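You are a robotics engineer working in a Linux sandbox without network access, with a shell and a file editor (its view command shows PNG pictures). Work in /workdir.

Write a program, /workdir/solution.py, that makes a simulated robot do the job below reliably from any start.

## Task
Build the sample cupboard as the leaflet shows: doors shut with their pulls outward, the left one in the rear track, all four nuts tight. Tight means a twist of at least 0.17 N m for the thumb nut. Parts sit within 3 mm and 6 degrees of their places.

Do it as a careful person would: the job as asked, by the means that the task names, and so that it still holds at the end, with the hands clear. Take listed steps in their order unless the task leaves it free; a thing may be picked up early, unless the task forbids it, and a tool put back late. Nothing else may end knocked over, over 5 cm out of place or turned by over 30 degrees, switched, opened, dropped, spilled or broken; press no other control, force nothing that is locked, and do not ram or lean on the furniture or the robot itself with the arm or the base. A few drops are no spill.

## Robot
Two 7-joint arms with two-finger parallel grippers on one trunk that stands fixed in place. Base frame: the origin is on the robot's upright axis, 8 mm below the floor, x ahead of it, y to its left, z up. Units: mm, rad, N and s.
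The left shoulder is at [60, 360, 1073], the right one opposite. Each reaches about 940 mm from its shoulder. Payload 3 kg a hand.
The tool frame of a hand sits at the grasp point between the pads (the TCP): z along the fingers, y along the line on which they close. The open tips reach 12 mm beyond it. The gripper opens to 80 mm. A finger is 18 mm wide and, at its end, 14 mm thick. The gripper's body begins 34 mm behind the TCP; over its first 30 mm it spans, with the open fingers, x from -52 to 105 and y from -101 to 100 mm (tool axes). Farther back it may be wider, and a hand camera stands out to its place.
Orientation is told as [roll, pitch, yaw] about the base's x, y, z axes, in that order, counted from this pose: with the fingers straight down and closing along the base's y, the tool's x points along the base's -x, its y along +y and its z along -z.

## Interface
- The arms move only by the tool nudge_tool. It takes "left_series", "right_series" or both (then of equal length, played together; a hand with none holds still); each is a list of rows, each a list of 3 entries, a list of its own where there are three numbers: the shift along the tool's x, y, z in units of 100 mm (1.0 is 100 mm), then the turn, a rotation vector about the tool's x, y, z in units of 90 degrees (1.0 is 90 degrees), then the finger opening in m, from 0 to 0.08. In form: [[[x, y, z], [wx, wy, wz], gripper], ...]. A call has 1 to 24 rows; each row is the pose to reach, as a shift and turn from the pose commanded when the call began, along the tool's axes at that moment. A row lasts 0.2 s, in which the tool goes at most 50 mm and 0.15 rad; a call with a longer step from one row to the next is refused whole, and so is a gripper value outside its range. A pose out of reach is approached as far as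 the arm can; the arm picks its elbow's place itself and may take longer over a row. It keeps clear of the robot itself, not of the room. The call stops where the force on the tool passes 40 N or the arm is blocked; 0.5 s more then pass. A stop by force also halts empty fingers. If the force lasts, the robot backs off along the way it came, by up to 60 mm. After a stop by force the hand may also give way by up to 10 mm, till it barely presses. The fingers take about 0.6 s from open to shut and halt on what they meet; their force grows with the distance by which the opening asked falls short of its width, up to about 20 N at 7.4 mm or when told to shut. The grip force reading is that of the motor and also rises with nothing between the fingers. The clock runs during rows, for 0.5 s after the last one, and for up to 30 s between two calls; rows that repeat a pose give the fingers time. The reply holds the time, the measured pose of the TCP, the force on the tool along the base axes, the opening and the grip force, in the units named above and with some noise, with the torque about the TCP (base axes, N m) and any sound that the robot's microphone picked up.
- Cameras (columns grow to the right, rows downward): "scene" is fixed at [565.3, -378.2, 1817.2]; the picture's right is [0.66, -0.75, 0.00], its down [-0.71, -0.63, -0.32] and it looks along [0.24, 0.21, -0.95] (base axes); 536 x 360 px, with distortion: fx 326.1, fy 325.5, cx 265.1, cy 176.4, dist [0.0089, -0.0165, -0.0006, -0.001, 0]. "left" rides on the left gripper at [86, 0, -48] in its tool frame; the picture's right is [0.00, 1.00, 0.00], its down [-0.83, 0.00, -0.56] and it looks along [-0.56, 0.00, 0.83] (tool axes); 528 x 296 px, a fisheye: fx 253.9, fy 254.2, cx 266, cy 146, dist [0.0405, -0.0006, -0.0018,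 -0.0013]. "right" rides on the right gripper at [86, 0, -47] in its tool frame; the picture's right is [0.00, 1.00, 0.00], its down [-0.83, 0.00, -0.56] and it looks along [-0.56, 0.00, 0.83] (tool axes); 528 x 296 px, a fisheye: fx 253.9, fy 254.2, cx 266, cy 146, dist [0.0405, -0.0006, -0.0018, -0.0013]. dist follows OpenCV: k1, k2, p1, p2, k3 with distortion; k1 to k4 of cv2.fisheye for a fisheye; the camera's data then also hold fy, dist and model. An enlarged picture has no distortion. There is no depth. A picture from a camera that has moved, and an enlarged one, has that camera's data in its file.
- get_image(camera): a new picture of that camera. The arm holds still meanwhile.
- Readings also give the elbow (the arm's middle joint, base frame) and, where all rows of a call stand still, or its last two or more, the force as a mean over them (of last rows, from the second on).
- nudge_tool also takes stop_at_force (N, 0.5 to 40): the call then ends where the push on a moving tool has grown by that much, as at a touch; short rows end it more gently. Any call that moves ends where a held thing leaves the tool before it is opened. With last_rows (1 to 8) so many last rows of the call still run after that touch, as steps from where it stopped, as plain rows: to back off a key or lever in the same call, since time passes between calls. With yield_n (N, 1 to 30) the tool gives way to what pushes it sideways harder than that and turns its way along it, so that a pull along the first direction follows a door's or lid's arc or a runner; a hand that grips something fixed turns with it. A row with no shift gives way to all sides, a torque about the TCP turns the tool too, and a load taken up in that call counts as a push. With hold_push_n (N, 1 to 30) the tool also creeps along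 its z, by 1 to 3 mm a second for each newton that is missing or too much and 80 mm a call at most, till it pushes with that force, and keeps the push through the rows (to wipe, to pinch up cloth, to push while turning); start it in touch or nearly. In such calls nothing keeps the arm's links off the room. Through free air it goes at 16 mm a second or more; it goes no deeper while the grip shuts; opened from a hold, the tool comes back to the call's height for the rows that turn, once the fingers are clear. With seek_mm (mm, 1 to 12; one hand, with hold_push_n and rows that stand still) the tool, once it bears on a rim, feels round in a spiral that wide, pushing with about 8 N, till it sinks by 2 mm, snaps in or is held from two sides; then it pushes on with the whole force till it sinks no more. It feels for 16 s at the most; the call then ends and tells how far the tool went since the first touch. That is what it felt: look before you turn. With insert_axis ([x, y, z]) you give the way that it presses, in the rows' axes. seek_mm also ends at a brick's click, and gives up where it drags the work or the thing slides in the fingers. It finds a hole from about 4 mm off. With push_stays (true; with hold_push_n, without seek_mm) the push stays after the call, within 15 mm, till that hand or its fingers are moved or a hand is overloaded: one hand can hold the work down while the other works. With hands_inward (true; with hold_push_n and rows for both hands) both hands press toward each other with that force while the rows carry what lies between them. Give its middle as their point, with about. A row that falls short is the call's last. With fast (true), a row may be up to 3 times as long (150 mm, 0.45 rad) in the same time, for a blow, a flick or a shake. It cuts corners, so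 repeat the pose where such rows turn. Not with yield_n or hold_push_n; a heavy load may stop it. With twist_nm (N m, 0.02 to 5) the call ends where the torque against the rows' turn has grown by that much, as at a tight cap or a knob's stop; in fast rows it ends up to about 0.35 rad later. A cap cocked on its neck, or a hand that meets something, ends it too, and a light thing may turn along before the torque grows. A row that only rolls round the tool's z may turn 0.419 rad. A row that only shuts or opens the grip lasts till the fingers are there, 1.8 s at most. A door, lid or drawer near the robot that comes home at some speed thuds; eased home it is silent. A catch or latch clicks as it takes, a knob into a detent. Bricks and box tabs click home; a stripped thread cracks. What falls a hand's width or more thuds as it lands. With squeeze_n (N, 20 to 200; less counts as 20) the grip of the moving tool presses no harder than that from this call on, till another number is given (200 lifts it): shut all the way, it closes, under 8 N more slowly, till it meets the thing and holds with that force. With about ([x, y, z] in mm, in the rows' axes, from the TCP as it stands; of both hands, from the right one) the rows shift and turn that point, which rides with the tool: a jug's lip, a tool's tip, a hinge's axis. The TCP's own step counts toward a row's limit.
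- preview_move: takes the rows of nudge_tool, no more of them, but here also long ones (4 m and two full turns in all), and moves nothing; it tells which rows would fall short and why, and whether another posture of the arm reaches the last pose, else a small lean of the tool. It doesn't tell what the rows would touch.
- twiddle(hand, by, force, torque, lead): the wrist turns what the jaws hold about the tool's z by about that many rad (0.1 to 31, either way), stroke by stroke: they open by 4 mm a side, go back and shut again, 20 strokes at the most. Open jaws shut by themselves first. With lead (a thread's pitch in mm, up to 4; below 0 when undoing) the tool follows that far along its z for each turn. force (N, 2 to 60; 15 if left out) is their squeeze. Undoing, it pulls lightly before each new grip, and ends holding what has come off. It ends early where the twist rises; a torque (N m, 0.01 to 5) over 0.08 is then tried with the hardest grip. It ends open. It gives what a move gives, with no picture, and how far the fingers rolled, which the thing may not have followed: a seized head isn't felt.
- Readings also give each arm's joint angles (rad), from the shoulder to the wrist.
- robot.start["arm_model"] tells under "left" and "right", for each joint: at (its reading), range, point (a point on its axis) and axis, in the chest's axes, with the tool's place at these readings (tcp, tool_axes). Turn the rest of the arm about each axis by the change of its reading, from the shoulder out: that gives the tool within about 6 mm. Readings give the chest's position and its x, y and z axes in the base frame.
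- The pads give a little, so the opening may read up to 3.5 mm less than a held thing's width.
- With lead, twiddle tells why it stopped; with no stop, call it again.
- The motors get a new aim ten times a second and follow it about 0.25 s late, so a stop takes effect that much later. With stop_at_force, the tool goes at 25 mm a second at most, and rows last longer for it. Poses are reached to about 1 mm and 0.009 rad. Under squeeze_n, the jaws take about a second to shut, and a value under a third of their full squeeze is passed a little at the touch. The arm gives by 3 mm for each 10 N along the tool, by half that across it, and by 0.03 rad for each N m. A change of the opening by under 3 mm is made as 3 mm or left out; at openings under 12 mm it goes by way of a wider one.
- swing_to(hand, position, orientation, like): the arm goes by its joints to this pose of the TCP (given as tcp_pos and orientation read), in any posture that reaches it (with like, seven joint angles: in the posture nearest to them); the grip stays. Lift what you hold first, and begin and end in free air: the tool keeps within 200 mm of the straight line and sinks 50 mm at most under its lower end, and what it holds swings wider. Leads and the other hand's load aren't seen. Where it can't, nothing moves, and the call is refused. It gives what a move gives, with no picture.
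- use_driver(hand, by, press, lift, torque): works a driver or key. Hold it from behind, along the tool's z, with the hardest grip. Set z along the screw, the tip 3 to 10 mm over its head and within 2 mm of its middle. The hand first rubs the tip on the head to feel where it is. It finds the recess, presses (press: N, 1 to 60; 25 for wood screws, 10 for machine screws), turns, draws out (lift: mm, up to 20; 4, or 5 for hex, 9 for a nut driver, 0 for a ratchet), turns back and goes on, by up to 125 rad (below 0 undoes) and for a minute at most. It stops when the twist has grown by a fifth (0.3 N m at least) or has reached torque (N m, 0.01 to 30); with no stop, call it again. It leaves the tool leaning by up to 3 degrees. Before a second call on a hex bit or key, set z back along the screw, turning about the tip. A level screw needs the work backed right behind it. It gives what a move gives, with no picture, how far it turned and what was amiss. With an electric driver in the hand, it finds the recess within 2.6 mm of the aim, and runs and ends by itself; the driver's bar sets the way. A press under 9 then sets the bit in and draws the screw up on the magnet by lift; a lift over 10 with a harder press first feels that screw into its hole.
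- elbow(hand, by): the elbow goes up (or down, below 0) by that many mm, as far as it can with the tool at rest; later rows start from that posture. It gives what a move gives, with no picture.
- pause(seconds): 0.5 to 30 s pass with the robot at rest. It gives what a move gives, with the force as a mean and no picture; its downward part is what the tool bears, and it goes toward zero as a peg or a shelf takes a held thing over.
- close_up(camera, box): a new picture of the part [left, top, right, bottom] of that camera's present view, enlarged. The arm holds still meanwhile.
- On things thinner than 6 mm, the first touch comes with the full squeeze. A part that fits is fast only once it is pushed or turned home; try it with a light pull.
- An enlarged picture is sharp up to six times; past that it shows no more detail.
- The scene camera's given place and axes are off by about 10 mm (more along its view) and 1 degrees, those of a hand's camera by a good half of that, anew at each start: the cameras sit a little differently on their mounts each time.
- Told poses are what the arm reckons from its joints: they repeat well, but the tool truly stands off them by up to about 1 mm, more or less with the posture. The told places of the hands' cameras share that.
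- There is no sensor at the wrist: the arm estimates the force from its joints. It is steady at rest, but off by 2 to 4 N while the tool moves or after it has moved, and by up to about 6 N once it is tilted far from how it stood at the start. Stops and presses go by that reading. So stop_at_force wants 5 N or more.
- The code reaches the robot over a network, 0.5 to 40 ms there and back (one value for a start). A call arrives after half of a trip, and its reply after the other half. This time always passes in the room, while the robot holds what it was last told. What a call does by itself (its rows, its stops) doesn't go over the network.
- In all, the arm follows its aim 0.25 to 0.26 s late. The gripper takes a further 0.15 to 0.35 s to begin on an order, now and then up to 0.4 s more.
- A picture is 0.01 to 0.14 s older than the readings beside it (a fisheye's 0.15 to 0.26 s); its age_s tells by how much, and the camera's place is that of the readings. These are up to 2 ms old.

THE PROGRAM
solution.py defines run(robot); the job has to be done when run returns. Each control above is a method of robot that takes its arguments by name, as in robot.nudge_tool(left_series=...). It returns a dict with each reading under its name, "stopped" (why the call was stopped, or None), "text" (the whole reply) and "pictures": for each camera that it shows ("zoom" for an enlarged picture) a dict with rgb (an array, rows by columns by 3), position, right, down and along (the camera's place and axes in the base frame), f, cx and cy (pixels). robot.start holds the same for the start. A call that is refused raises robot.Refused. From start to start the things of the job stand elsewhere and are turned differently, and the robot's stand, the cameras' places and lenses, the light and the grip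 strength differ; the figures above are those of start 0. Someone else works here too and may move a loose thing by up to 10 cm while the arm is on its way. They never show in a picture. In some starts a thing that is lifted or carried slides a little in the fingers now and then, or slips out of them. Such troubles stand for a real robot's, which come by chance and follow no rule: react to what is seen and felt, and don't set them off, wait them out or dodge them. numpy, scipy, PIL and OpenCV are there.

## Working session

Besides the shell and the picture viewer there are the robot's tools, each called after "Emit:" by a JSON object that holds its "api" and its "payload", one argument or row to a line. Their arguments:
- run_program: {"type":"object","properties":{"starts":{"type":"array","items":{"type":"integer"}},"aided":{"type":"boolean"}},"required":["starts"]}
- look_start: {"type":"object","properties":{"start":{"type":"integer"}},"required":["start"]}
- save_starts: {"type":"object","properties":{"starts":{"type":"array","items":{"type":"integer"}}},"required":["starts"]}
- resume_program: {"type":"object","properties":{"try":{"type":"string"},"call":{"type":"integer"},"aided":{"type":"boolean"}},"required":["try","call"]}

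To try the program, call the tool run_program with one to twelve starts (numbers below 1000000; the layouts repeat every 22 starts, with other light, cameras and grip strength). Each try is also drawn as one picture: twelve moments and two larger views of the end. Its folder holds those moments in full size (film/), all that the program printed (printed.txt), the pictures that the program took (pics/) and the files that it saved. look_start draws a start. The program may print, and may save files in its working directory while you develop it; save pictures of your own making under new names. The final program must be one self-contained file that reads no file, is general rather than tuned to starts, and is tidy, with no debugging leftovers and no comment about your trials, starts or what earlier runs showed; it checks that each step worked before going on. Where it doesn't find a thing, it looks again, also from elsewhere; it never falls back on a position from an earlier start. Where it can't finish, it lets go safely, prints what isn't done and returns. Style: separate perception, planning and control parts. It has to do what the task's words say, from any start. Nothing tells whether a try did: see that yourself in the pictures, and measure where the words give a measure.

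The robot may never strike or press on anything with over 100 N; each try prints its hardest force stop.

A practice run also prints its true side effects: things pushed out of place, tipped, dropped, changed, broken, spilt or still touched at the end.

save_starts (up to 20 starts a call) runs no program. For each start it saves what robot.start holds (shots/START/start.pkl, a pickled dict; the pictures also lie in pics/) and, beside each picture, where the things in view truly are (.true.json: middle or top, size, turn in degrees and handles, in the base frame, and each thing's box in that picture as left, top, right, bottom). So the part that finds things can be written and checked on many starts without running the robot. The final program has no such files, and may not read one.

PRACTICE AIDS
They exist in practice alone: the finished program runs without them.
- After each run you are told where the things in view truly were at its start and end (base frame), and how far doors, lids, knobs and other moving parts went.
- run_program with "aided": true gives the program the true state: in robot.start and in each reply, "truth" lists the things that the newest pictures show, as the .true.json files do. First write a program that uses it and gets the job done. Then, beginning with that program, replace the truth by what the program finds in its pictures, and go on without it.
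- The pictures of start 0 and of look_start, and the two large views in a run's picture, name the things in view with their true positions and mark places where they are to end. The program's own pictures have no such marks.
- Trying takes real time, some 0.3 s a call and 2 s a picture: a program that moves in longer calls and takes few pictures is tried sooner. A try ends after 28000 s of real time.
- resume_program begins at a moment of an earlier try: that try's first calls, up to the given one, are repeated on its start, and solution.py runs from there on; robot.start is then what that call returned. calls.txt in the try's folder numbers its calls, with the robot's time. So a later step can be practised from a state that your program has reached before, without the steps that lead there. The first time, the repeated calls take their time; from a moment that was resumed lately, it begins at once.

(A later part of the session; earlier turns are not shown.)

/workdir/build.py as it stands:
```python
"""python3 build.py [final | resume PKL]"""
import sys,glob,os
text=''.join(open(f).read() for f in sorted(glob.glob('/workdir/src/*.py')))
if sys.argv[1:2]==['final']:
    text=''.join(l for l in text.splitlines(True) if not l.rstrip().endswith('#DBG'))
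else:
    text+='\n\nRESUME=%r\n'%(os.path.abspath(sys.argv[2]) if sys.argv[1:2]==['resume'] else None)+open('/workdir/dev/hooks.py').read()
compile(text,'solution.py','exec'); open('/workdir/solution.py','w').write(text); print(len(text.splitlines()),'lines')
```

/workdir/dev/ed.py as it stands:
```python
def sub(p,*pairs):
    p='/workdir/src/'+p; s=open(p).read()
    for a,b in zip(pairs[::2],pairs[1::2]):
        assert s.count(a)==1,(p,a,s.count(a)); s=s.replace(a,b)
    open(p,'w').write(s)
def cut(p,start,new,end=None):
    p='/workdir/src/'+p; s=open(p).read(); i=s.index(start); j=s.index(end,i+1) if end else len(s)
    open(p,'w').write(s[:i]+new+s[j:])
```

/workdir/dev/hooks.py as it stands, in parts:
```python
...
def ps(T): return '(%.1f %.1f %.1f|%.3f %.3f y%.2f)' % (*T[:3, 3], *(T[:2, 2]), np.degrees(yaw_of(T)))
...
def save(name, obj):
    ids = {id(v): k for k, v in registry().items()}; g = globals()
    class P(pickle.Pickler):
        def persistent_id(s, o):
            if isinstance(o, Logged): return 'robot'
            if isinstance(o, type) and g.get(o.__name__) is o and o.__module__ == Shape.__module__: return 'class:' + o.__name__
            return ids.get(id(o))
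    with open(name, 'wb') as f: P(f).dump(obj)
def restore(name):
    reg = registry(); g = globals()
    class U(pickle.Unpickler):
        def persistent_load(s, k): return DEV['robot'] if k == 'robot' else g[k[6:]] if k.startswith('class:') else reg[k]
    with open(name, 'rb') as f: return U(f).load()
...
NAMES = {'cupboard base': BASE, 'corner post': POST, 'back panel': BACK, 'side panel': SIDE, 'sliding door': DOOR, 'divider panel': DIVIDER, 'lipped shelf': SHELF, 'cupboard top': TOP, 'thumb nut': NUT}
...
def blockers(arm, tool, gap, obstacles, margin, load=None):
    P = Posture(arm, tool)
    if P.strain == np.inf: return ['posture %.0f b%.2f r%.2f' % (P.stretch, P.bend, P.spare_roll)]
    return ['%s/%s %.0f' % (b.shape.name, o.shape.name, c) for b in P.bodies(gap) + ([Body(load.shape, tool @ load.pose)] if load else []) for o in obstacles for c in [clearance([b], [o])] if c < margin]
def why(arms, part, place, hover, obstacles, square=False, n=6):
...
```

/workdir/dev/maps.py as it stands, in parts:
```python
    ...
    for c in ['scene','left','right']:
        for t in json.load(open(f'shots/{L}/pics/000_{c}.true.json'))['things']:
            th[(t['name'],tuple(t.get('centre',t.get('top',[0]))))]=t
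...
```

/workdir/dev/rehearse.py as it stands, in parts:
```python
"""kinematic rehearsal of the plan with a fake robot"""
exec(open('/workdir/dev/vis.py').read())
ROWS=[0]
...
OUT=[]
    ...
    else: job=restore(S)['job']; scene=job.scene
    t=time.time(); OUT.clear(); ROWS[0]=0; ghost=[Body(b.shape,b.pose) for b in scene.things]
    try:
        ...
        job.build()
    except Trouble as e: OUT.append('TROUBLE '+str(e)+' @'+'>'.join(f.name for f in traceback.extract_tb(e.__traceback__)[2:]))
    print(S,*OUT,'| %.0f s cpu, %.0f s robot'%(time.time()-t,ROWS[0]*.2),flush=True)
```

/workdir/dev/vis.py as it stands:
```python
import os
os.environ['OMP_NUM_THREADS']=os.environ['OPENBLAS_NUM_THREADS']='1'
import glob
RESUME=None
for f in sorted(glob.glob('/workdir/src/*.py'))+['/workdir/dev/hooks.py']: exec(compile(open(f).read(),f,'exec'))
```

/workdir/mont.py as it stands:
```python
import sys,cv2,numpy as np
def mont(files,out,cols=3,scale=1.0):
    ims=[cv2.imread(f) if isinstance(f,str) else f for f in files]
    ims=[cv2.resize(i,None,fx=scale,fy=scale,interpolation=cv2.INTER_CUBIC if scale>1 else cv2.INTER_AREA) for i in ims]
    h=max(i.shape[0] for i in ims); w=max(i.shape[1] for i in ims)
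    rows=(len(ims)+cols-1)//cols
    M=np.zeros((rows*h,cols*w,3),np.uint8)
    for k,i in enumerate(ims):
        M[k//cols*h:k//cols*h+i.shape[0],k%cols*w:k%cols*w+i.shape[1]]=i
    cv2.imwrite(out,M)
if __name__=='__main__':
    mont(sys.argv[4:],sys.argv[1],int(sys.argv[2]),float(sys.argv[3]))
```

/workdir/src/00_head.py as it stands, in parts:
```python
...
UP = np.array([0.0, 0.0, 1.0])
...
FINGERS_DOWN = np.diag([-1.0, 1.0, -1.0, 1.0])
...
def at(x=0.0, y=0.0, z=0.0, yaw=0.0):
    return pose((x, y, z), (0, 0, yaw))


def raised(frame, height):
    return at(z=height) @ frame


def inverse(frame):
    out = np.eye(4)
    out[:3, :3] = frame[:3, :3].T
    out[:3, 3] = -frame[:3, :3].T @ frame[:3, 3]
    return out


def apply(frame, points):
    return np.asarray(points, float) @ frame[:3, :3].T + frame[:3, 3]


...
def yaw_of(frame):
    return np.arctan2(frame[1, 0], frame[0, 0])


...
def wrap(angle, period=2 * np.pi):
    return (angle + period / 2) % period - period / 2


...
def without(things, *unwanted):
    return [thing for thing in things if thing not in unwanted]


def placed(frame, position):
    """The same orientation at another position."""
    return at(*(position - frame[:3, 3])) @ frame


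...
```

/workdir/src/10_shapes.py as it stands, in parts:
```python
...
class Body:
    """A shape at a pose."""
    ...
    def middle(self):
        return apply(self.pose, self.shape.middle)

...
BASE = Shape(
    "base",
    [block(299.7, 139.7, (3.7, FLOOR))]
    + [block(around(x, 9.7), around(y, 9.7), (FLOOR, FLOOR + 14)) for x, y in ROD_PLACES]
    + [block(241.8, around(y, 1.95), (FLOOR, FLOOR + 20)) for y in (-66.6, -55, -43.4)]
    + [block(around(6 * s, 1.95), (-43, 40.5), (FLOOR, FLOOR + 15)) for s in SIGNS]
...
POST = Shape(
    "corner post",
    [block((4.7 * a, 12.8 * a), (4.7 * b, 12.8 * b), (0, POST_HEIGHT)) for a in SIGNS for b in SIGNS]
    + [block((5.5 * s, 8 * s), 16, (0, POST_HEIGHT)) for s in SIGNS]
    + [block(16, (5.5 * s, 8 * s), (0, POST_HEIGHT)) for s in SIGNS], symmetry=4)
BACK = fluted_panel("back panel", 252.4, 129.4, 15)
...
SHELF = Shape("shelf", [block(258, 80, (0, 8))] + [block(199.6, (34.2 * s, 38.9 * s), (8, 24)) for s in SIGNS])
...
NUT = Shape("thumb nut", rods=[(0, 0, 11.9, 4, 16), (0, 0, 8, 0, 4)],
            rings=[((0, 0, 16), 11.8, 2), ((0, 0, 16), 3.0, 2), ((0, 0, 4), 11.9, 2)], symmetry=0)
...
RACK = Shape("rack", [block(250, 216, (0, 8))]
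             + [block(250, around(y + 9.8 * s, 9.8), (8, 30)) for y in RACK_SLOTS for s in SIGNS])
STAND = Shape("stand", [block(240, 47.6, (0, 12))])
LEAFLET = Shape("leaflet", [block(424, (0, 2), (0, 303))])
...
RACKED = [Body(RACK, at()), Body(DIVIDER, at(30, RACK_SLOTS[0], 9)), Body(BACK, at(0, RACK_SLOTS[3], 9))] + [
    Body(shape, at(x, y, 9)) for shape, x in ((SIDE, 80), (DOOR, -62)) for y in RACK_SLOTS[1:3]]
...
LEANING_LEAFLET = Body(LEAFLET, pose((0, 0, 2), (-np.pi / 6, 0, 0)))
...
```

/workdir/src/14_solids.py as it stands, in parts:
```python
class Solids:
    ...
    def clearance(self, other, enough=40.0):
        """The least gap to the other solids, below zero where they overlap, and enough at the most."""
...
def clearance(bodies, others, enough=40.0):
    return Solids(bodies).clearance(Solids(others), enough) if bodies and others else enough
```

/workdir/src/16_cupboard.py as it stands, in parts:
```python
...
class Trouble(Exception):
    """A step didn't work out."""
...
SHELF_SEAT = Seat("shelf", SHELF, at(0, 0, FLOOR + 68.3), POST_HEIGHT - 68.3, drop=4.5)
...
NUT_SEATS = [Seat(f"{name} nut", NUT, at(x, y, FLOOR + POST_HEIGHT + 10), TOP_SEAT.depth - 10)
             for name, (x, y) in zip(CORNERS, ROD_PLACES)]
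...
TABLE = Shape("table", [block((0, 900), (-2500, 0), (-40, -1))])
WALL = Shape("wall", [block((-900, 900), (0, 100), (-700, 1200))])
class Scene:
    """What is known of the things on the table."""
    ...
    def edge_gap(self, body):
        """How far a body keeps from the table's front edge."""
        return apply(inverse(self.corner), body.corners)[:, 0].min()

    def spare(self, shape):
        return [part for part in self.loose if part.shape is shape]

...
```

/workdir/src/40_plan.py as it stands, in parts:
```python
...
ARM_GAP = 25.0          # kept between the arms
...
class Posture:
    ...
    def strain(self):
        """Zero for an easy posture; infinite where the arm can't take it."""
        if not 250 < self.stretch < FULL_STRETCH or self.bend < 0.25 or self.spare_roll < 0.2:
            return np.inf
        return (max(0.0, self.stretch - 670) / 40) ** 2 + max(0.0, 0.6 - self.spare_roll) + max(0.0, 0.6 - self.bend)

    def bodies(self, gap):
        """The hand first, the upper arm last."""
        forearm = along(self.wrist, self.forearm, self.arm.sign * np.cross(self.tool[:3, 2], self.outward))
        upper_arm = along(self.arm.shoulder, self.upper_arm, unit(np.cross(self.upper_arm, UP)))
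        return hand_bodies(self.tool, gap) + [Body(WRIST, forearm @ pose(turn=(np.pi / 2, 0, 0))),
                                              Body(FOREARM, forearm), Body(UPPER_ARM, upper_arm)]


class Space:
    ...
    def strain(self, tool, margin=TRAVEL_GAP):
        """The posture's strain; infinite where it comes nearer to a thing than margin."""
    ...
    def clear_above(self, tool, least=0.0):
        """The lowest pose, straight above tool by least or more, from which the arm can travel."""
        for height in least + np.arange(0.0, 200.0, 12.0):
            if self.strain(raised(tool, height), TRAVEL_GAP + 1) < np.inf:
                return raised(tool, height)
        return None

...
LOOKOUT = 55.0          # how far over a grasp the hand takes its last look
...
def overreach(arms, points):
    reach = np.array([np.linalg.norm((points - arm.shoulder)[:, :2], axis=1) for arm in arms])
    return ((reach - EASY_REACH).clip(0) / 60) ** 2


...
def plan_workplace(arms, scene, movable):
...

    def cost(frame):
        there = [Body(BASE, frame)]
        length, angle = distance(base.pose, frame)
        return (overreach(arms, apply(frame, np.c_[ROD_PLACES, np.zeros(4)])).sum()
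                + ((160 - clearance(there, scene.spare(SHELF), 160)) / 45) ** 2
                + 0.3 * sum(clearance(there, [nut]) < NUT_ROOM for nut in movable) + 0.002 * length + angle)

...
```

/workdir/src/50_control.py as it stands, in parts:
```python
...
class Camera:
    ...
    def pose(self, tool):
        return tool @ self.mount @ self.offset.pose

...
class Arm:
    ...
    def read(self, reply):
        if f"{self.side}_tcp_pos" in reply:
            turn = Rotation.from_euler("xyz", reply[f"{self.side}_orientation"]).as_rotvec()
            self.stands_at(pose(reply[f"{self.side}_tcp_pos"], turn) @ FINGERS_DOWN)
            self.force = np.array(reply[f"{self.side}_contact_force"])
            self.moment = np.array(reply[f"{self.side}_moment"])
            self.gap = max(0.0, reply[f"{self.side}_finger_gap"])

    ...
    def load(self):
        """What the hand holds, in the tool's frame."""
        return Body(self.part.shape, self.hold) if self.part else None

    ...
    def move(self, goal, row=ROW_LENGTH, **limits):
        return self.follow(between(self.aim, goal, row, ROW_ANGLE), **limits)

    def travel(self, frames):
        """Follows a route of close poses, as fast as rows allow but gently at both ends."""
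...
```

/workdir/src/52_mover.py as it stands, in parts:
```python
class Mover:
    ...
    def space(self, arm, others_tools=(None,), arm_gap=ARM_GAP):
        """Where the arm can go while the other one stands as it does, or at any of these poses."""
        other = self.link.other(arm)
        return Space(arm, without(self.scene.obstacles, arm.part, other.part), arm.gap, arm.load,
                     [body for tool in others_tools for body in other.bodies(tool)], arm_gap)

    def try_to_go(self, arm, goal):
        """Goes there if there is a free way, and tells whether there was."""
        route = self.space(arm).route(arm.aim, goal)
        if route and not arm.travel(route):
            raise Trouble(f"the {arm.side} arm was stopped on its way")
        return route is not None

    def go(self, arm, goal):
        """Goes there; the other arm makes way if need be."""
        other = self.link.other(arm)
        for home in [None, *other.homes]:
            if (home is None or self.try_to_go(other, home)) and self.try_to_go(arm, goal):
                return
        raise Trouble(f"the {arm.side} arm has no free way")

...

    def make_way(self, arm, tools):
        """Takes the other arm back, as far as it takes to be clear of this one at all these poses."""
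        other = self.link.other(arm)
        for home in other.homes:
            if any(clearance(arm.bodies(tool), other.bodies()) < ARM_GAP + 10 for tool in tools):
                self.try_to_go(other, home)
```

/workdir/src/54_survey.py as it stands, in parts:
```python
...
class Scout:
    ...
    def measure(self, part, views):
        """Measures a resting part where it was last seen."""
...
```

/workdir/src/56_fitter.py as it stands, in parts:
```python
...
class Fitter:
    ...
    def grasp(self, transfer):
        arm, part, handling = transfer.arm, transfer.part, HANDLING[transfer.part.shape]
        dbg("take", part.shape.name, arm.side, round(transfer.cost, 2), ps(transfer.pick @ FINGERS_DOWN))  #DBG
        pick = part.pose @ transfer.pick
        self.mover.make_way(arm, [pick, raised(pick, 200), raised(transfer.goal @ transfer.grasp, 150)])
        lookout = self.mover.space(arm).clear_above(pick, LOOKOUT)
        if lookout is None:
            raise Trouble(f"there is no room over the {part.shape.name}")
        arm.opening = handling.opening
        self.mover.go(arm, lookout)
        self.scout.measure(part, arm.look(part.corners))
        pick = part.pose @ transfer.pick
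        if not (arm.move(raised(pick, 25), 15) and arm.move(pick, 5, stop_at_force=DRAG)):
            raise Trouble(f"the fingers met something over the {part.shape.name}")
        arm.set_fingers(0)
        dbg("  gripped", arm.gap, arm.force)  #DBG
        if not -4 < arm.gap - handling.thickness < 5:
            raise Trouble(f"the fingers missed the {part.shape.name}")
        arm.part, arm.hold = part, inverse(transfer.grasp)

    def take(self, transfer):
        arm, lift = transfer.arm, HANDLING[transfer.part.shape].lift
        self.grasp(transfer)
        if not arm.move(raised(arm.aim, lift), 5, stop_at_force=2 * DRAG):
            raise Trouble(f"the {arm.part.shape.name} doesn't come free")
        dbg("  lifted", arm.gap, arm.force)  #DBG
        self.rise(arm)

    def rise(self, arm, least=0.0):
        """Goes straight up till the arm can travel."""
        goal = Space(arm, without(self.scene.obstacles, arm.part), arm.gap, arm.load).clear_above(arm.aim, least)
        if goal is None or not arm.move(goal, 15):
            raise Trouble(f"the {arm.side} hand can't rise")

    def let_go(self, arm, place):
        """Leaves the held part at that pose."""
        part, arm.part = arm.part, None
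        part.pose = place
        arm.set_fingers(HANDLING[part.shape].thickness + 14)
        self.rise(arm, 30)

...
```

```bash
cd /workdir && sed -i "s|    t=time.time(); OUT.clear()|    for a in job.arms: a.homes=[a.before_shoulder(250,i,110) for i in (80,-30,-150)]\n    t=time.time(); OUT.clear()|" dev/rehearse.py && cat > dev/synth.py <<'EOF'
exec(open('/workdir/dev/vis.py').read())
import json
for L in range(22):
    if 110+L in (110,113,115,118,119,121,122,126,128,130): continue
    th={}
    for c in ['scene','left','right']:
        for t in json.load(open(f'shots/{L}/pics/000_{c}.true.json'))['things']: th[(t['name'],tuple(t['centre']))]=t
    B=[]
    for t in th.values():
        sh=NAMES[t['name']]; B.append(Body(sh,at(*t['centre'],yaw=np.radians(t['yaw']))@at(*-sh.middle)))
    base=[b for b in B if b.shape is BASE][0]; scene=Scene(base); scene.loose=without(B,base)
    for n in scene.spare(NUT): n.pose[2,3]=scene.table
    P=scene.spare(POST); stand=placed(P[0].pose,np.mean([p.pose[:3,3] for p in P],0)-12*UP); rack=scene.spare(BACK)[0].pose@inverse(RACKED[2].pose)
    sh=scene.spare(SHELF)[0]; a=np.mean([wrap(yaw_of(T)+np.pi/2,np.pi) for T in (stand,rack,base.pose,sh.pose)])
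    scene.fixtures=[Body(RACK,rack),Body(STAND,stand),Body(LEAFLET,at(*sh.pose[:3,3],yaw=yaw_of(sh.pose) if yaw_of(sh.pose)<0 else yaw_of(sh.pose)-np.pi)@at(y=80)@LEANING_LEAFLET.pose)]
    q=apply(at(yaw=-a),np.concatenate([b.corners for b in scene.things])); c=at(yaw=a)@at(min(q[:,0].min()-15,apply(at(yaw=-a),base.corners)[:,0].min()-100),q[:,1].max()+150,scene.table)
    scene.room=[Body(TABLE,c),Body(WALL,c)]; rng=np.random.default_rng(L)
    while len(scene.spare(NUT))<4:
        n=Body(NUT,at(*base.pose[:3,3],yaw=a)@at(-rng.uniform(100,170),rng.uniform(-180,180)))
        if clearance([n],scene.things)>20 and scene.edge_gap(n)>10: scene.loose.append(n)
    save(f'/tmp/S{110+L}.pkl',(scene,restore('/tmp/S110.pkl')[1])); print(L,len(scene.loose),end='; ')
EOF
python3 dev/synth.py; echo; timeout 560 python3 dev/rehearse.py $(seq 110 120) > /tmp/r1 2>&1 & timeout 560 python3 dev/rehearse.py $(seq 121 131) > /tmp/r2 2>&1; wait; cat /tmp/r1 /tmp/r2 | sed 's/thum://g; s/corn://g'; python3 mont.py /tmp/a.png 4 0.85 /tmp/map1*.png
```

```text
1 16; 2 16; 4 16; 6 16; 7 16; 10 16; 13 16; 14 16; 15 16; 17 16; 19 16; 21 16; 
110 r1.6 l0.2 l0.2 l0.2 (741.5 -80.0 (628.2 -57.3  base:r0.1 [8s] r0.3 r0.1 r0.0 r0.2 back:l1.2 side:l1.5 side:l0.4 divi:r2.5 TROUBLE no arm can bring the shelf to its place @fit_one>plan | 19 s cpu, 406 s robot
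Traceback (most recent call last):
  File "/workdir/dev/rehearse.py", line 34, in <module>
    if not scene.fitted: job.make_room()
                         ~~~~~~~~~~~~~^^
  File "/workdir/src/60_job.py", line 30, in make_room
    if not self.put_aside(nuts[0], NUT_SEATS, workplace):
           ~~~~~~~~~~~~~~^^^^^^^^^^^^^^^^^^^^^^^^^^^^^^^
  File "/workdir/src/60_job.py", line 21, in put_aside
    self.fitter.set_down(transfer.arm, transfer.goal)
    ~~~~~~~~~~~~~~~~~~~~^^^^^^^^^^^^^^^^^^^^^^^^^^^^^
  File "/workdir/src/56_fitter.py", line 61, in set_down
    self.mover.go(arm, self.mover.space(arm).clear_above(place @ inverse(arm.hold), 12))
    ~~~~~~~~~~~~~^^^^^^^^^^^^^^^^^^^^^^^^^^^^^^^^^^^^^^^^^^^^^^^^^^^^^^^^^^^^^^^^^^^^^^^
  File "/workdir/src/52_mover.py", line 24, in go
    if (home is None or self.try_to_go(other, home)) and self.try_to_go(arm, goal):
                                                         ~~~~~~~~~~~~~~^^^^^^^^^^^
  File "/workdir/src/52_mover.py", line 15, in try_to_go
    route = self.space(arm).route(arm.aim, goal)
  File "/workdir/src/40_plan.py", line 109, in route
    if self.strain(end) == np.inf:
       ~~~~~~~~~~~^^^^^
  File "/workdir/src/40_plan.py", line 71, in strain
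    posture = Posture(self.arm, tool)
  File "/workdir/src/40_plan.py", line 27, in __init__
    axis = tool[:3, 2]
           ~~~~^^^^^^^
TypeError: 'NoneType' object is not subscriptable
121 r0.2 r0.2 l0.6 (655.5 216.1 (559.6 212.1  base:l0.3 [8s] l0.1 l0.0 l0.2 l0.9 back:l0.0 side:l0.2 side:l0.1 divi:l0.4 shel:l0.2 door:l0.1 door:l0.2 top:r1.8 l0.0 l0.1 l0.1 TROUBLE no arm can bring the rear left nut to its place @fit_one>plan | 23 s cpu, 668 s robot
122 r0.4 l1.2 r1.4 [11s] TROUBLE there is no room over the thumb nut @put_aside>take>grasp | 11 s cpu, 47 s robot
123 r0.9 r1.0 l0.5 [9s] TROUBLE there is no room over the thumb nut @put_aside>take>grasp | 9 s cpu, 42 s robot
124 l0.8 l1.3 r0.7 [11s] TROUBLE there is no room over the thumb nut @put_aside>take>grasp | 11 s cpu, 42 s robot
125 l0.7 l1.2 r0.5 [10s] TROUBLE there is no room over the thumb nut @put_aside>take>grasp | 10 s cpu, 46 s robot
126 r0.2 r0.5 l0.4 r0.7 (666.0 -191.4(574.7 -149.3 base:r0.3 [16s] r0.1 r0.0 r0.0 r0.1 back:l2.4 side:r1.2 side:l0.7 divi:l0.2 shel:r0.1 door:l0.1 door:l1.0 top:r0.9 TROUBLE the right arm has no free way @fit_one>insert>present>go | 28 s cpu, 557 s robot
127 r0.7 r0.3 l0.5 r1.7 (552.0 71.0 7(460.0 50.6 7 base:r0.3 [9s] r0.2 l0.2 TROUBLE there is no room over the corner post @fit_one>insert>take>grasp | 11 s cpu, 140 s robot
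128 r0.2 r0.3 r0.2 l0.2 (736.9 63.8 7(610.1 56.7 7 base:l0.1 [12s] l0.7 r0.2 r0.2 r1.0 back:l0.3 side:l0.1 side:l0.1 divi:l0.1 shel:l2.0 door:l0.1 door:l0.1 top:r0.1 l0.2 l0.3 r0.1 r0.3 | 27 s cpu, 676 s robot
129 l1.1 l0.7 r1.0 [9s] TROUBLE there is no room over the thumb nut @put_aside>take>grasp | 9 s cpu, 45 s robot
130 l0.2 l0.3 r0.4 [3s] TROUBLE there is no room over the thumb nut @put_aside>take>grasp | 3 s cpu, 35 s robot
131 l0.5 l0.7 l0.5 l0.6 (637.0 64.0 7(518.7 60.4 7 base:r0.2 [18s] l0.2 l0.1 r0.1 r0.0 back:l0.0 side:l0.2 side:l0.1 divi:l0.3 shel:l0.1 door:l0.1 door:l0.1 top:r0.1 l0.3 l0.3 l0.3 r1.2 | 37 s cpu, 728 s robot
```

View /tmp/a.png

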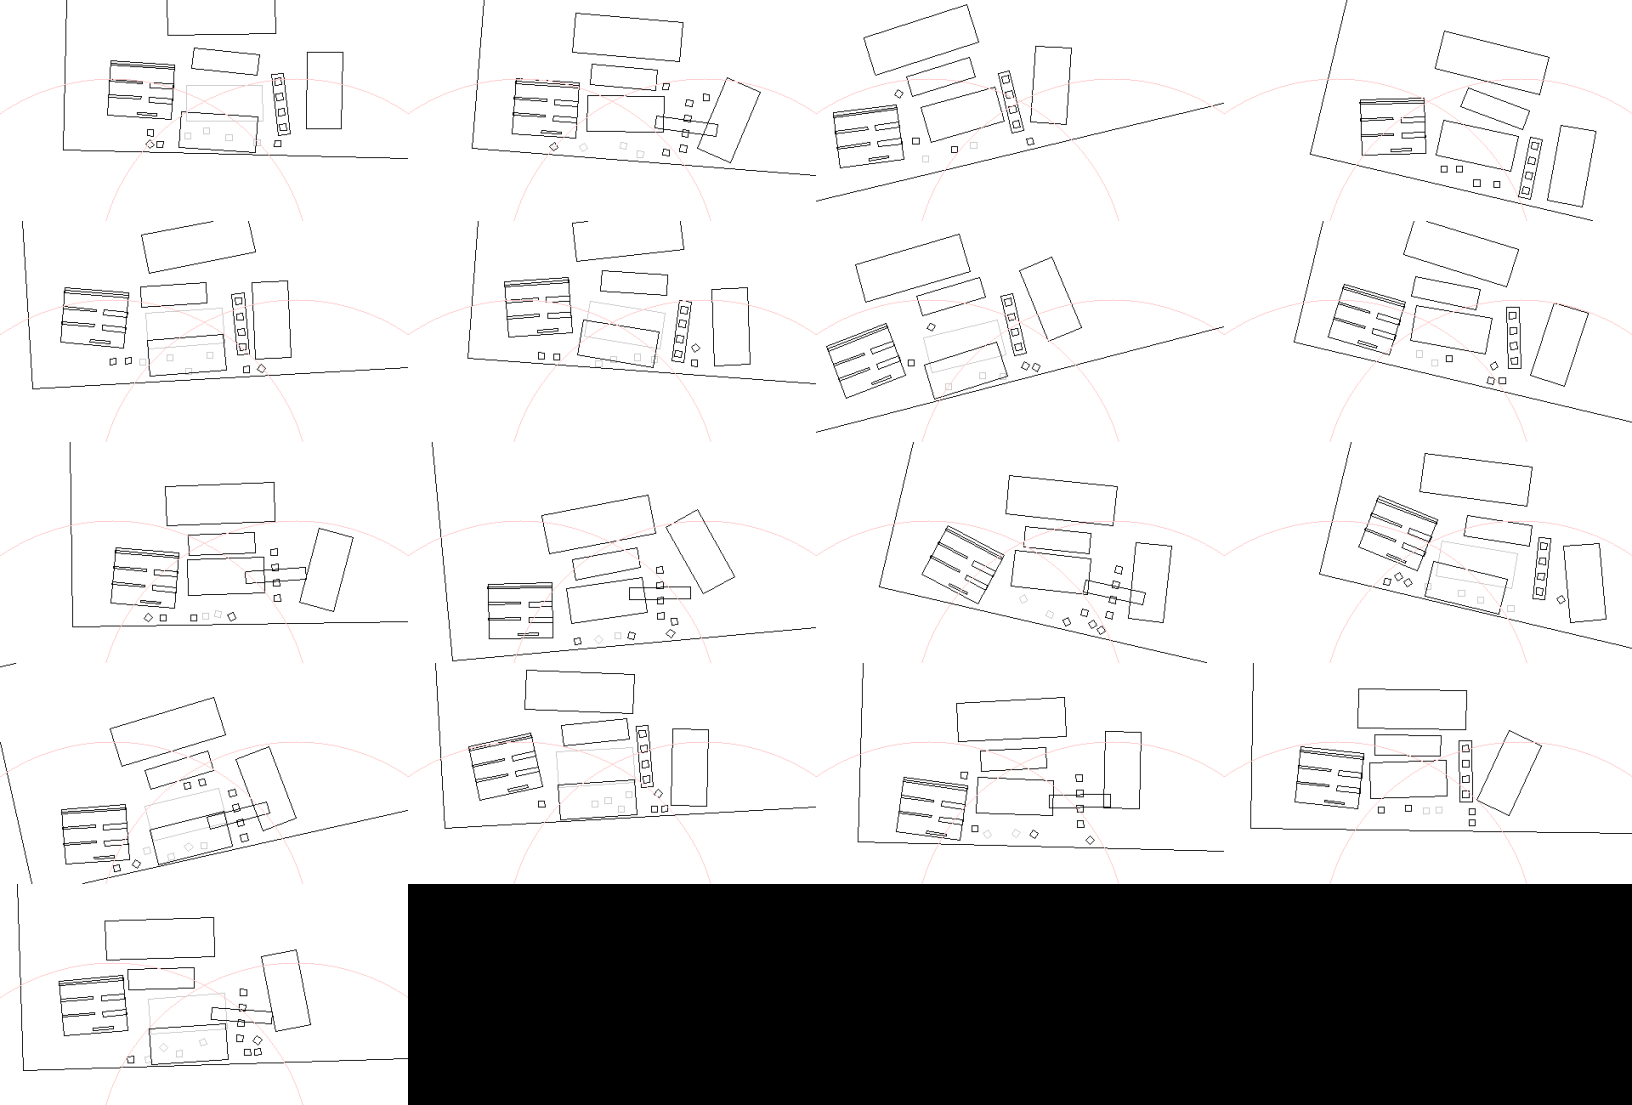

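```bash
cd /workdir && python3 - <<'EOF'
exec(open('/workdir/dev/ed.py').read())
sub('40_plan.py','''    def cost(frame):
        there''','''    shelf, = scene.spare(SHELF)
    room = 120 + 50 * np.sqrt(overreach(arms, shelf.middle[None] - (50, 0, 0)).min())

    def cost(frame):
        there''','((160 - clearance(there, scene.spare(SHELF), 160)) / 45) ** 2','((room - clearance(there, [shelf], room)) / 25) ** 2')
cut('52_mover.py','    def make_way','''    def make_way(self, arm, tools):
        """Takes the other arm back, as far as it takes to be clear of this one at all these poses."""
        other = self.link.other(arm)
        homes = [home for home in other.homes if self.alone(other).strain(home) < np.inf]
        clear = [home for home in homes
                 if all(clearance(arm.bodies(tool), other.bodies(home)) > ARM_GAP + 10 for tool in tools)]
        self.go(other, (clear or homes[-1:] or other.homes)[0])

    def go_over(self, arm, tool, least, then=()):
        """Goes to at least so high over a pose, with the other arm clear of it and of the poses after."""
        above = self.alone(arm).clear_above(tool, least)
        if above is None:
            raise Trouble(f"the {arm.side} hand has no room to come down")
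        self.make_way(arm, [tool, above, *then])
        self.go(arm, above)

    def rise(self, arm, least=0.0):
        """Goes straight up till the arm can travel."""
        above = self.alone(arm).clear_above(arm.aim, least)
        if above is None or not arm.move(above, 15):
            raise Trouble(f"the {arm.side} hand can't rise")


''')
sub('52_mover.py','''    def try_to_go''','''    def alone(self, arm):
        return self.space(arm, ())

    def try_to_go''','arm.gap, arm.load,','arm.opening or arm.gap, arm.load,')
cut('56_fitter.py','        pick = part.pose @ transfer.pick\n        self.mover.make_way','''        arm.opening = handling.opening
        self.mover.go_over(arm, part.pose @ transfer.pick, LOOKOUT, [raised(transfer.goal @ transfer.grasp, 150)])
''','        self.scout.measure(part')
cut('56_fitter.py','    def rise(','','    def let_go')
sub('56_fitter.py','self.rise(arm)','self.mover.rise(arm)','self.rise(arm, 30)','self.mover.rise(arm, 30)',
'self.mover.go(arm, self.mover.space(arm).clear_above(place @ inverse(arm.hold), 12))','self.mover.go_over(arm, place @ inverse(arm.hold), 12)')
s=open('dev/synth.py').read().replace("Body(STAND,stand)","Body(STAND,stand@at(yaw=np.pi/2))"); open('dev/synth.py','w').write(s)
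s=open('dev/rehearse.py').read().replace("    except Trouble as e: OUT","    except Exception as e: save(f'/tmp/F{S[-3:]}.pkl',dict(job=job)); OUT"); open('dev/rehearse.py','w').write(s)
EOF
cat > dev/all.sh <<'EOF'
cd /workdir; timeout 560 python3 dev/rehearse.py $(seq 110 120) > /tmp/r1 2>&1 & timeout 560 python3 dev/rehearse.py $(seq 121 131) > /tmp/r2 2>&1; wait
cat /tmp/r1 /tmp/r2 | sed -E 's/[a-z]+:[lr]0\.[0-7] //g; s/thum:/n/g; s/corn:/p/g; s/\.[0-9]( |\()/ /g'; python3 mont.py /tmp/a.png 4 0.85 /tmp/map1*.png
EOF
python3 dev/synth.py >/dev/null; bash dev/all.sh
```

```text
110 nr1 (741 -80 (628 -57  [8s] back:l1 side:l1 divi:r2 TROUBLE no arm can bring the shelf to its place @fit_one>plan | 19 s cpu, 409 s robot
111 nr0 nr1 nl1 [31s] TROUBLE the left hand has no room to come down @put_aside>set_down>go_over | 31 s cpu, 79 s robot
112 (714 8 74(597 1 74 [2s] back:l0 shel:l2 nl1 | 22 s cpu, 718 s robot
113 (697 224 (590 198  [18s] pl0 TROUBLE no arm can bring the rear right nut to its place @fit_one>plan | 31 s cpu, 655 s robot
114 nl0 (593 -25 (507 -48  [4s] TROUBLE no arm can bring the rear left nut to its place @fit_one>plan | 22 s cpu, 710 s robot
115 nr1 nr0 (575 -193 476 -169 [15s] | 32 s cpu, 751 s robot
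116 (607 161 (483 129  [20s] | 36 s cpu, 751 s robot
117 nl1 nr1 nr0 nl0 [8s] TROUBLE the right arm has no free way @put_aside>take>grasp>go_over>make_way>go | 8 s cpu, 66 s robot
118 (725 73 7(602 66 7 [4s] shel:l0 | 18 s cpu, 712 s robot
119 (739 -50 (645 -43  [12s] back:l1 side:l1 TROUBLE no arm can bring the shelf to its place @fit_one>plan | 20 s cpu, 430 s robot
120 (660 159 (575 118  [4s] pr1 TROUBLE no arm can bring the rear right nut to its place @fit_one>plan | 18 s cpu, 671 s robot
121 (655 216 (559 212  [8s] pl0 top:r1 TROUBLE no arm can bring the rear left nut to its place @fit_one>plan | 22 s cpu, 680 s robot
122 nl1 nr1 (721 -90 (619 -45  [11s] shel:r1 shel:r1 | 30 s cpu, 771 s robot
123 nr0 nr1 nl1 (620 -87 (512 -88  [19s] TROUBLE the left arm has no free way @fit_one>check_facing>park>go | 30 s cpu, 562 s robot
124 nl0 nl0 nr1 (525 20 7(427 31 7 [10s] divi:r0 nr0 TROUBLE the left arm has no free way @park>go | 29 s cpu, 769 s robot
125 nl1 [13s] TROUBLE the left arm has no free way @put_aside>take>grasp>go_over>make_way>go | 13 s cpu, 50 s robot
126 (666 -191 574 -149 [16s] back:l2 side:r1 door:l1 top:r0 TROUBLE the right arm has no free way @fit_one>insert>present>go | 27 s cpu, 568 s robot
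127 nr0 (552 71 7(500 59 7 [11s] divi:l0 nl1 | 31 s cpu, 767 s robot
128 (736 63 7(610 56 7 [12s] pr1 shel:l2 | 26 s cpu, 705 s robot
129 nl1 nr0 (622 19 7(540 -18  [5s] nl1 TROUBLE the right arm has no free way @fit_one>insert>take>grasp>go_over>make_way>go | 19 s cpu, 606 s robot
130 (690 77 7(575 58 7 [7s] | 24 s cpu, 746 s robot
131 nl0 nr0 (637 64 7(518 80 7 [8s] nr1 | 27 s cpu, 736 s robot
```

```bash
cd /workdir && cat > /tmp/d.py <<'EOF'
__name__='x'
exec(open('/workdir/dev/rehearse.py').read())
for S in (111,117,123,124,125,126,129):
    job=restore(f'/tmp/F{S}.pkl')['job']; sc=job.scene
    for a in job.arms:
        o=job.link.other(a); ob=without(sc.obstacles,a.part)
        print(S,a.side,ps(a.aim@FINGERS_DOWN),blockers(a,a.aim,a.gap,ob,10,a.load),blockers(a,a.aim,a.gap,o.bodies(),25),'up',[blockers(a,raised(a.aim,h),a.gap,ob,10,a.load)[:1] for h in (22,44,66,88)],'home',blockers(a,a.homes[0],80,ob+o.bodies(),25))
for S,seat in ((110,SHELF_SEAT),(119,SHELF_SEAT),(113,NUT_SEATS[1]),(114,NUT_SEATS[0]),(121,NUT_SEATS[0])):
    job=restore(f'/tmp/F{S}.pkl')['job']; sc=job.scene; p=sc.spare(seat.shape)[0]
    print(S,ps(p.pose),ps(sc.base.pose)); why(job.arms,p,raised(sc.base.pose@seat.pose,seat.drop),seat.hover,sc.obstacles,n=4 if seat is SHELF_SEAT else 1)
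EOF
python3 /tmp/d.py
```

```text
111 left (548.1 -212.1 841.3|-0.192 0.225 y-49.50) [] [] up [[], [], [], []] home []
111 right (310.1 -390.0 1183.0|0.000 -0.000 y-0.00) [] [] up [[], [], [], []] home []
117 left (309.9 510.0 1183.0|-0.000 0.000 y0.00) [] [] up [[], [], [], []] home ['forearm/wall 25', 'upper arm/wall -33']
117 right (364.0 329.3 783.9|0.000 0.000 y17.50) [] [] up [[], [], [], []] home []
123 left (453.3 -148.3 900.4|0.000 0.000 y-88.00) [] [] up [[], [], [], []] home ['forearm/wall 21', 'upper arm/wall -23']
123 right (310.1 -510.0 1183.0|-0.000 -0.000 y-0.00) [] [] up [[], [], [], []] home []
124 left (309.9 280.0 1183.0|0.000 0.000 y0.00) [] ['palm/wrist 23', 'palm/forearm 24'] up [[], [], [], []] home ['palm/wrist 23', 'palm/forearm 24']
124 right (463.1 172.5 939.9|0.000 0.000 y165.50) [] ['wrist/palm 23', 'forearm/palm 24'] up [[], [], [], []] home []
125 left (407.3 -319.6 835.8|-0.291 -0.049 y9.50) [] [] up [[], [], [], []] home []
125 right (310.1 -510.0 1183.0|0.000 0.000 y-0.00) [] [] up [[], [], [], []] home []
126 left (309.8 280.0 1183.0|-0.000 0.000 y0.00) [] [] up [[], [], [], []] home []
126 right (595.2 -615.7 818.5|0.295 0.025 y5.07) [] [] up [[], [], [], []] home []
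129 left (501.4 -159.3 952.9|0.000 0.000 y6.59) [] ['forearm/palm 24'] up [[], [], [], []] home []
129 right (310.1 -280.0 1183.0|0.000 0.000 y0.00) [] ['palm/forearm 24'] up [[], [], [], []] home ['palm/forearm 24']
110 (906.1 -84.7 746.4|-0.002 -0.000 y-96.08) (628.2 -57.3 748.1|0.000 0.000 y86.11)
33 options
   right 2.90 (70.4 -37.1 24.4|0.149 -0.235 y2.06) own 29 pick [] put ['palm/base 0', 'palm/back panel -3']
   right 3.08 (70.4 -36.9 24.4|0.149 -0.177 y1.55) own 30 pick [] put ['palm/base 0', 'palm/back panel -3']
   right 2.87 (70.4 -37.2 24.4|0.149 -0.292 y2.56) own 29 pick ['wrist/base -6', 'wrist/corner post -0'] put ['palm/base 0', 'palm/back panel -3']
   right 2.20 (20.0 -37.5 24.3|0.000 -0.408 y180.00) own 33 pick [] put ['fingers/back panel -11', 'camera/corner post 1']
119 (903.8 -87.9 730.3|-0.000 0.000 y-94.30) (645.4 -43.7 731.1|0.000 0.000 y-95.29)
39 options
   right 2.31 (20.4 -37.2 24.4|0.149 -0.292 y-177.44) own 21 pick ['wrist/base -6', 'wrist/corner post -1', 'wrist/back panel -3'] put ['palm/back panel -3', 'camera/base -3', 'camera/corner post -10']
   right 2.94 (45.4 -37.1 24.4|0.149 -0.235 y2.06) own 29 pick ['wrist/base -0'] put ['fingers/back panel -11', 'palm/back panel -3']
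   right 2.95 (70.4 -37.1 24.4|0.149 -0.235 y2.06) own 29 pick ['wrist/base -4'] put ['fingers/back panel -11', 'palm/base 0', 'palm/back panel -3']
   right 3.16 (70.4 -36.9 24.4|0.149 -0.177 y1.55) own 30 pick [] put ['fingers/back panel -11', 'palm/base 0', 'palm/back panel -3']
113 (593.6 408.5 731.4|-0.000 0.000 y0.00) (590.1 198.8 731.4|0.000 0.000 y-74.35)
60 options
   left 0.33 (0.0 0.0 14.0|0.000 0.000 y-45.00) own 31 pick ['palm/base -1', 'palm/corner post -11', 'palm/side panel -16'] put []
114 (487.0 155.0 745.4|0.000 0.000 y82.00) (507.6 -48.1 745.4|0.000 0.000 y-99.00)
60 options
   right 0.21 (0.0 0.0 14.0|0.000 0.000 y-22.50) own 31 pick ['palm/corner post 1', 'palm/side panel -9', 'palm/shelf 1'] put []
121 (588.6 425.7 746.4|-0.000 -0.000 y-0.00) (559.6 212.1 746.4|0.000 0.000 y-72.49)
60 options
   left 0.22 (0.3 0.3 14.0|0.106 0.106 y45.00) own 30 pick ['fingers/rack -6', 'camera/base 1', 'camera/corner post -13'] put []
```

```bash
cd /workdir && ls -la && wc -l src/* dev/* && cat build.py && cat src/00_head.py src/10_shapes.py
```

```text
total 148
drwxr-xr-x  9 agent agent  4096 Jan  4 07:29 .
drwxr-xr-x 22 root  root   4096 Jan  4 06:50 ..
drwxr-xr-x  2 agent agent  4096 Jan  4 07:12 __pycache__
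-rw-r--r--  1 agent agent   516 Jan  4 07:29 build.py
drwxr-xr-x  3 agent agent  4096 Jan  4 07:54 dev
-rw-r--r--  1 agent agent   619 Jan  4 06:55 mont.py
drwxr-xr-x  2 agent agent  4096 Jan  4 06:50 pics
drwxr-xr-x 32 agent agent  4096 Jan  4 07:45 runs
drwxr-xr-x 42 agent agent  4096 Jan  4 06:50 shots
-rw-r--r--  1 agent agent 98475 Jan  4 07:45 solution.py
drwxr-xr-x  2 agent agent  4096 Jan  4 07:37 src
drwxr-xr-x  3 agent agent  4096 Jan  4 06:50 start0
    113 src/00_head.py
    208 src/10_shapes.py
     39 src/12_robot.py
     41 src/14_solids.py
    110 src/16_cupboard.py
    325 src/20_vision.py
    210 src/30_search.py
    355 src/40_plan.py
    169 src/50_control.py
     56 src/52_mover.py
    142 src/54_survey.py
    148 src/56_fitter.py
     74 src/60_job.py
      0 dev/__pycache__
      2 dev/all.sh
     20 dev/arm.py
     27 dev/ctl0.py
     17 dev/e1.py
     23 dev/e2.py
     26 dev/e3.py
     12 dev/e4.py
     16 dev/e5.py
      9 dev/e6.py
     22 dev/e7.py
      9 dev/e8.py
     22 dev/e9.py
      8 dev/ed.py
     37 dev/g1.py
     86 dev/g2.py
     86 dev/hooks.py
     31 dev/log.py
     26 dev/maps.py
     38 dev/rehearse.py
     18 dev/s7.py
     21 dev/synth.py
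     18 dev/t1.py
     13 dev/t2.py
     12 dev/t3.py
     14 dev/t4.py
      7 dev/t5.py
     21 dev/tri.py
      5 dev/vis.py
     53 dev/x0.py
   2689 totalwc: dev/__pycache__: Is a directory
```

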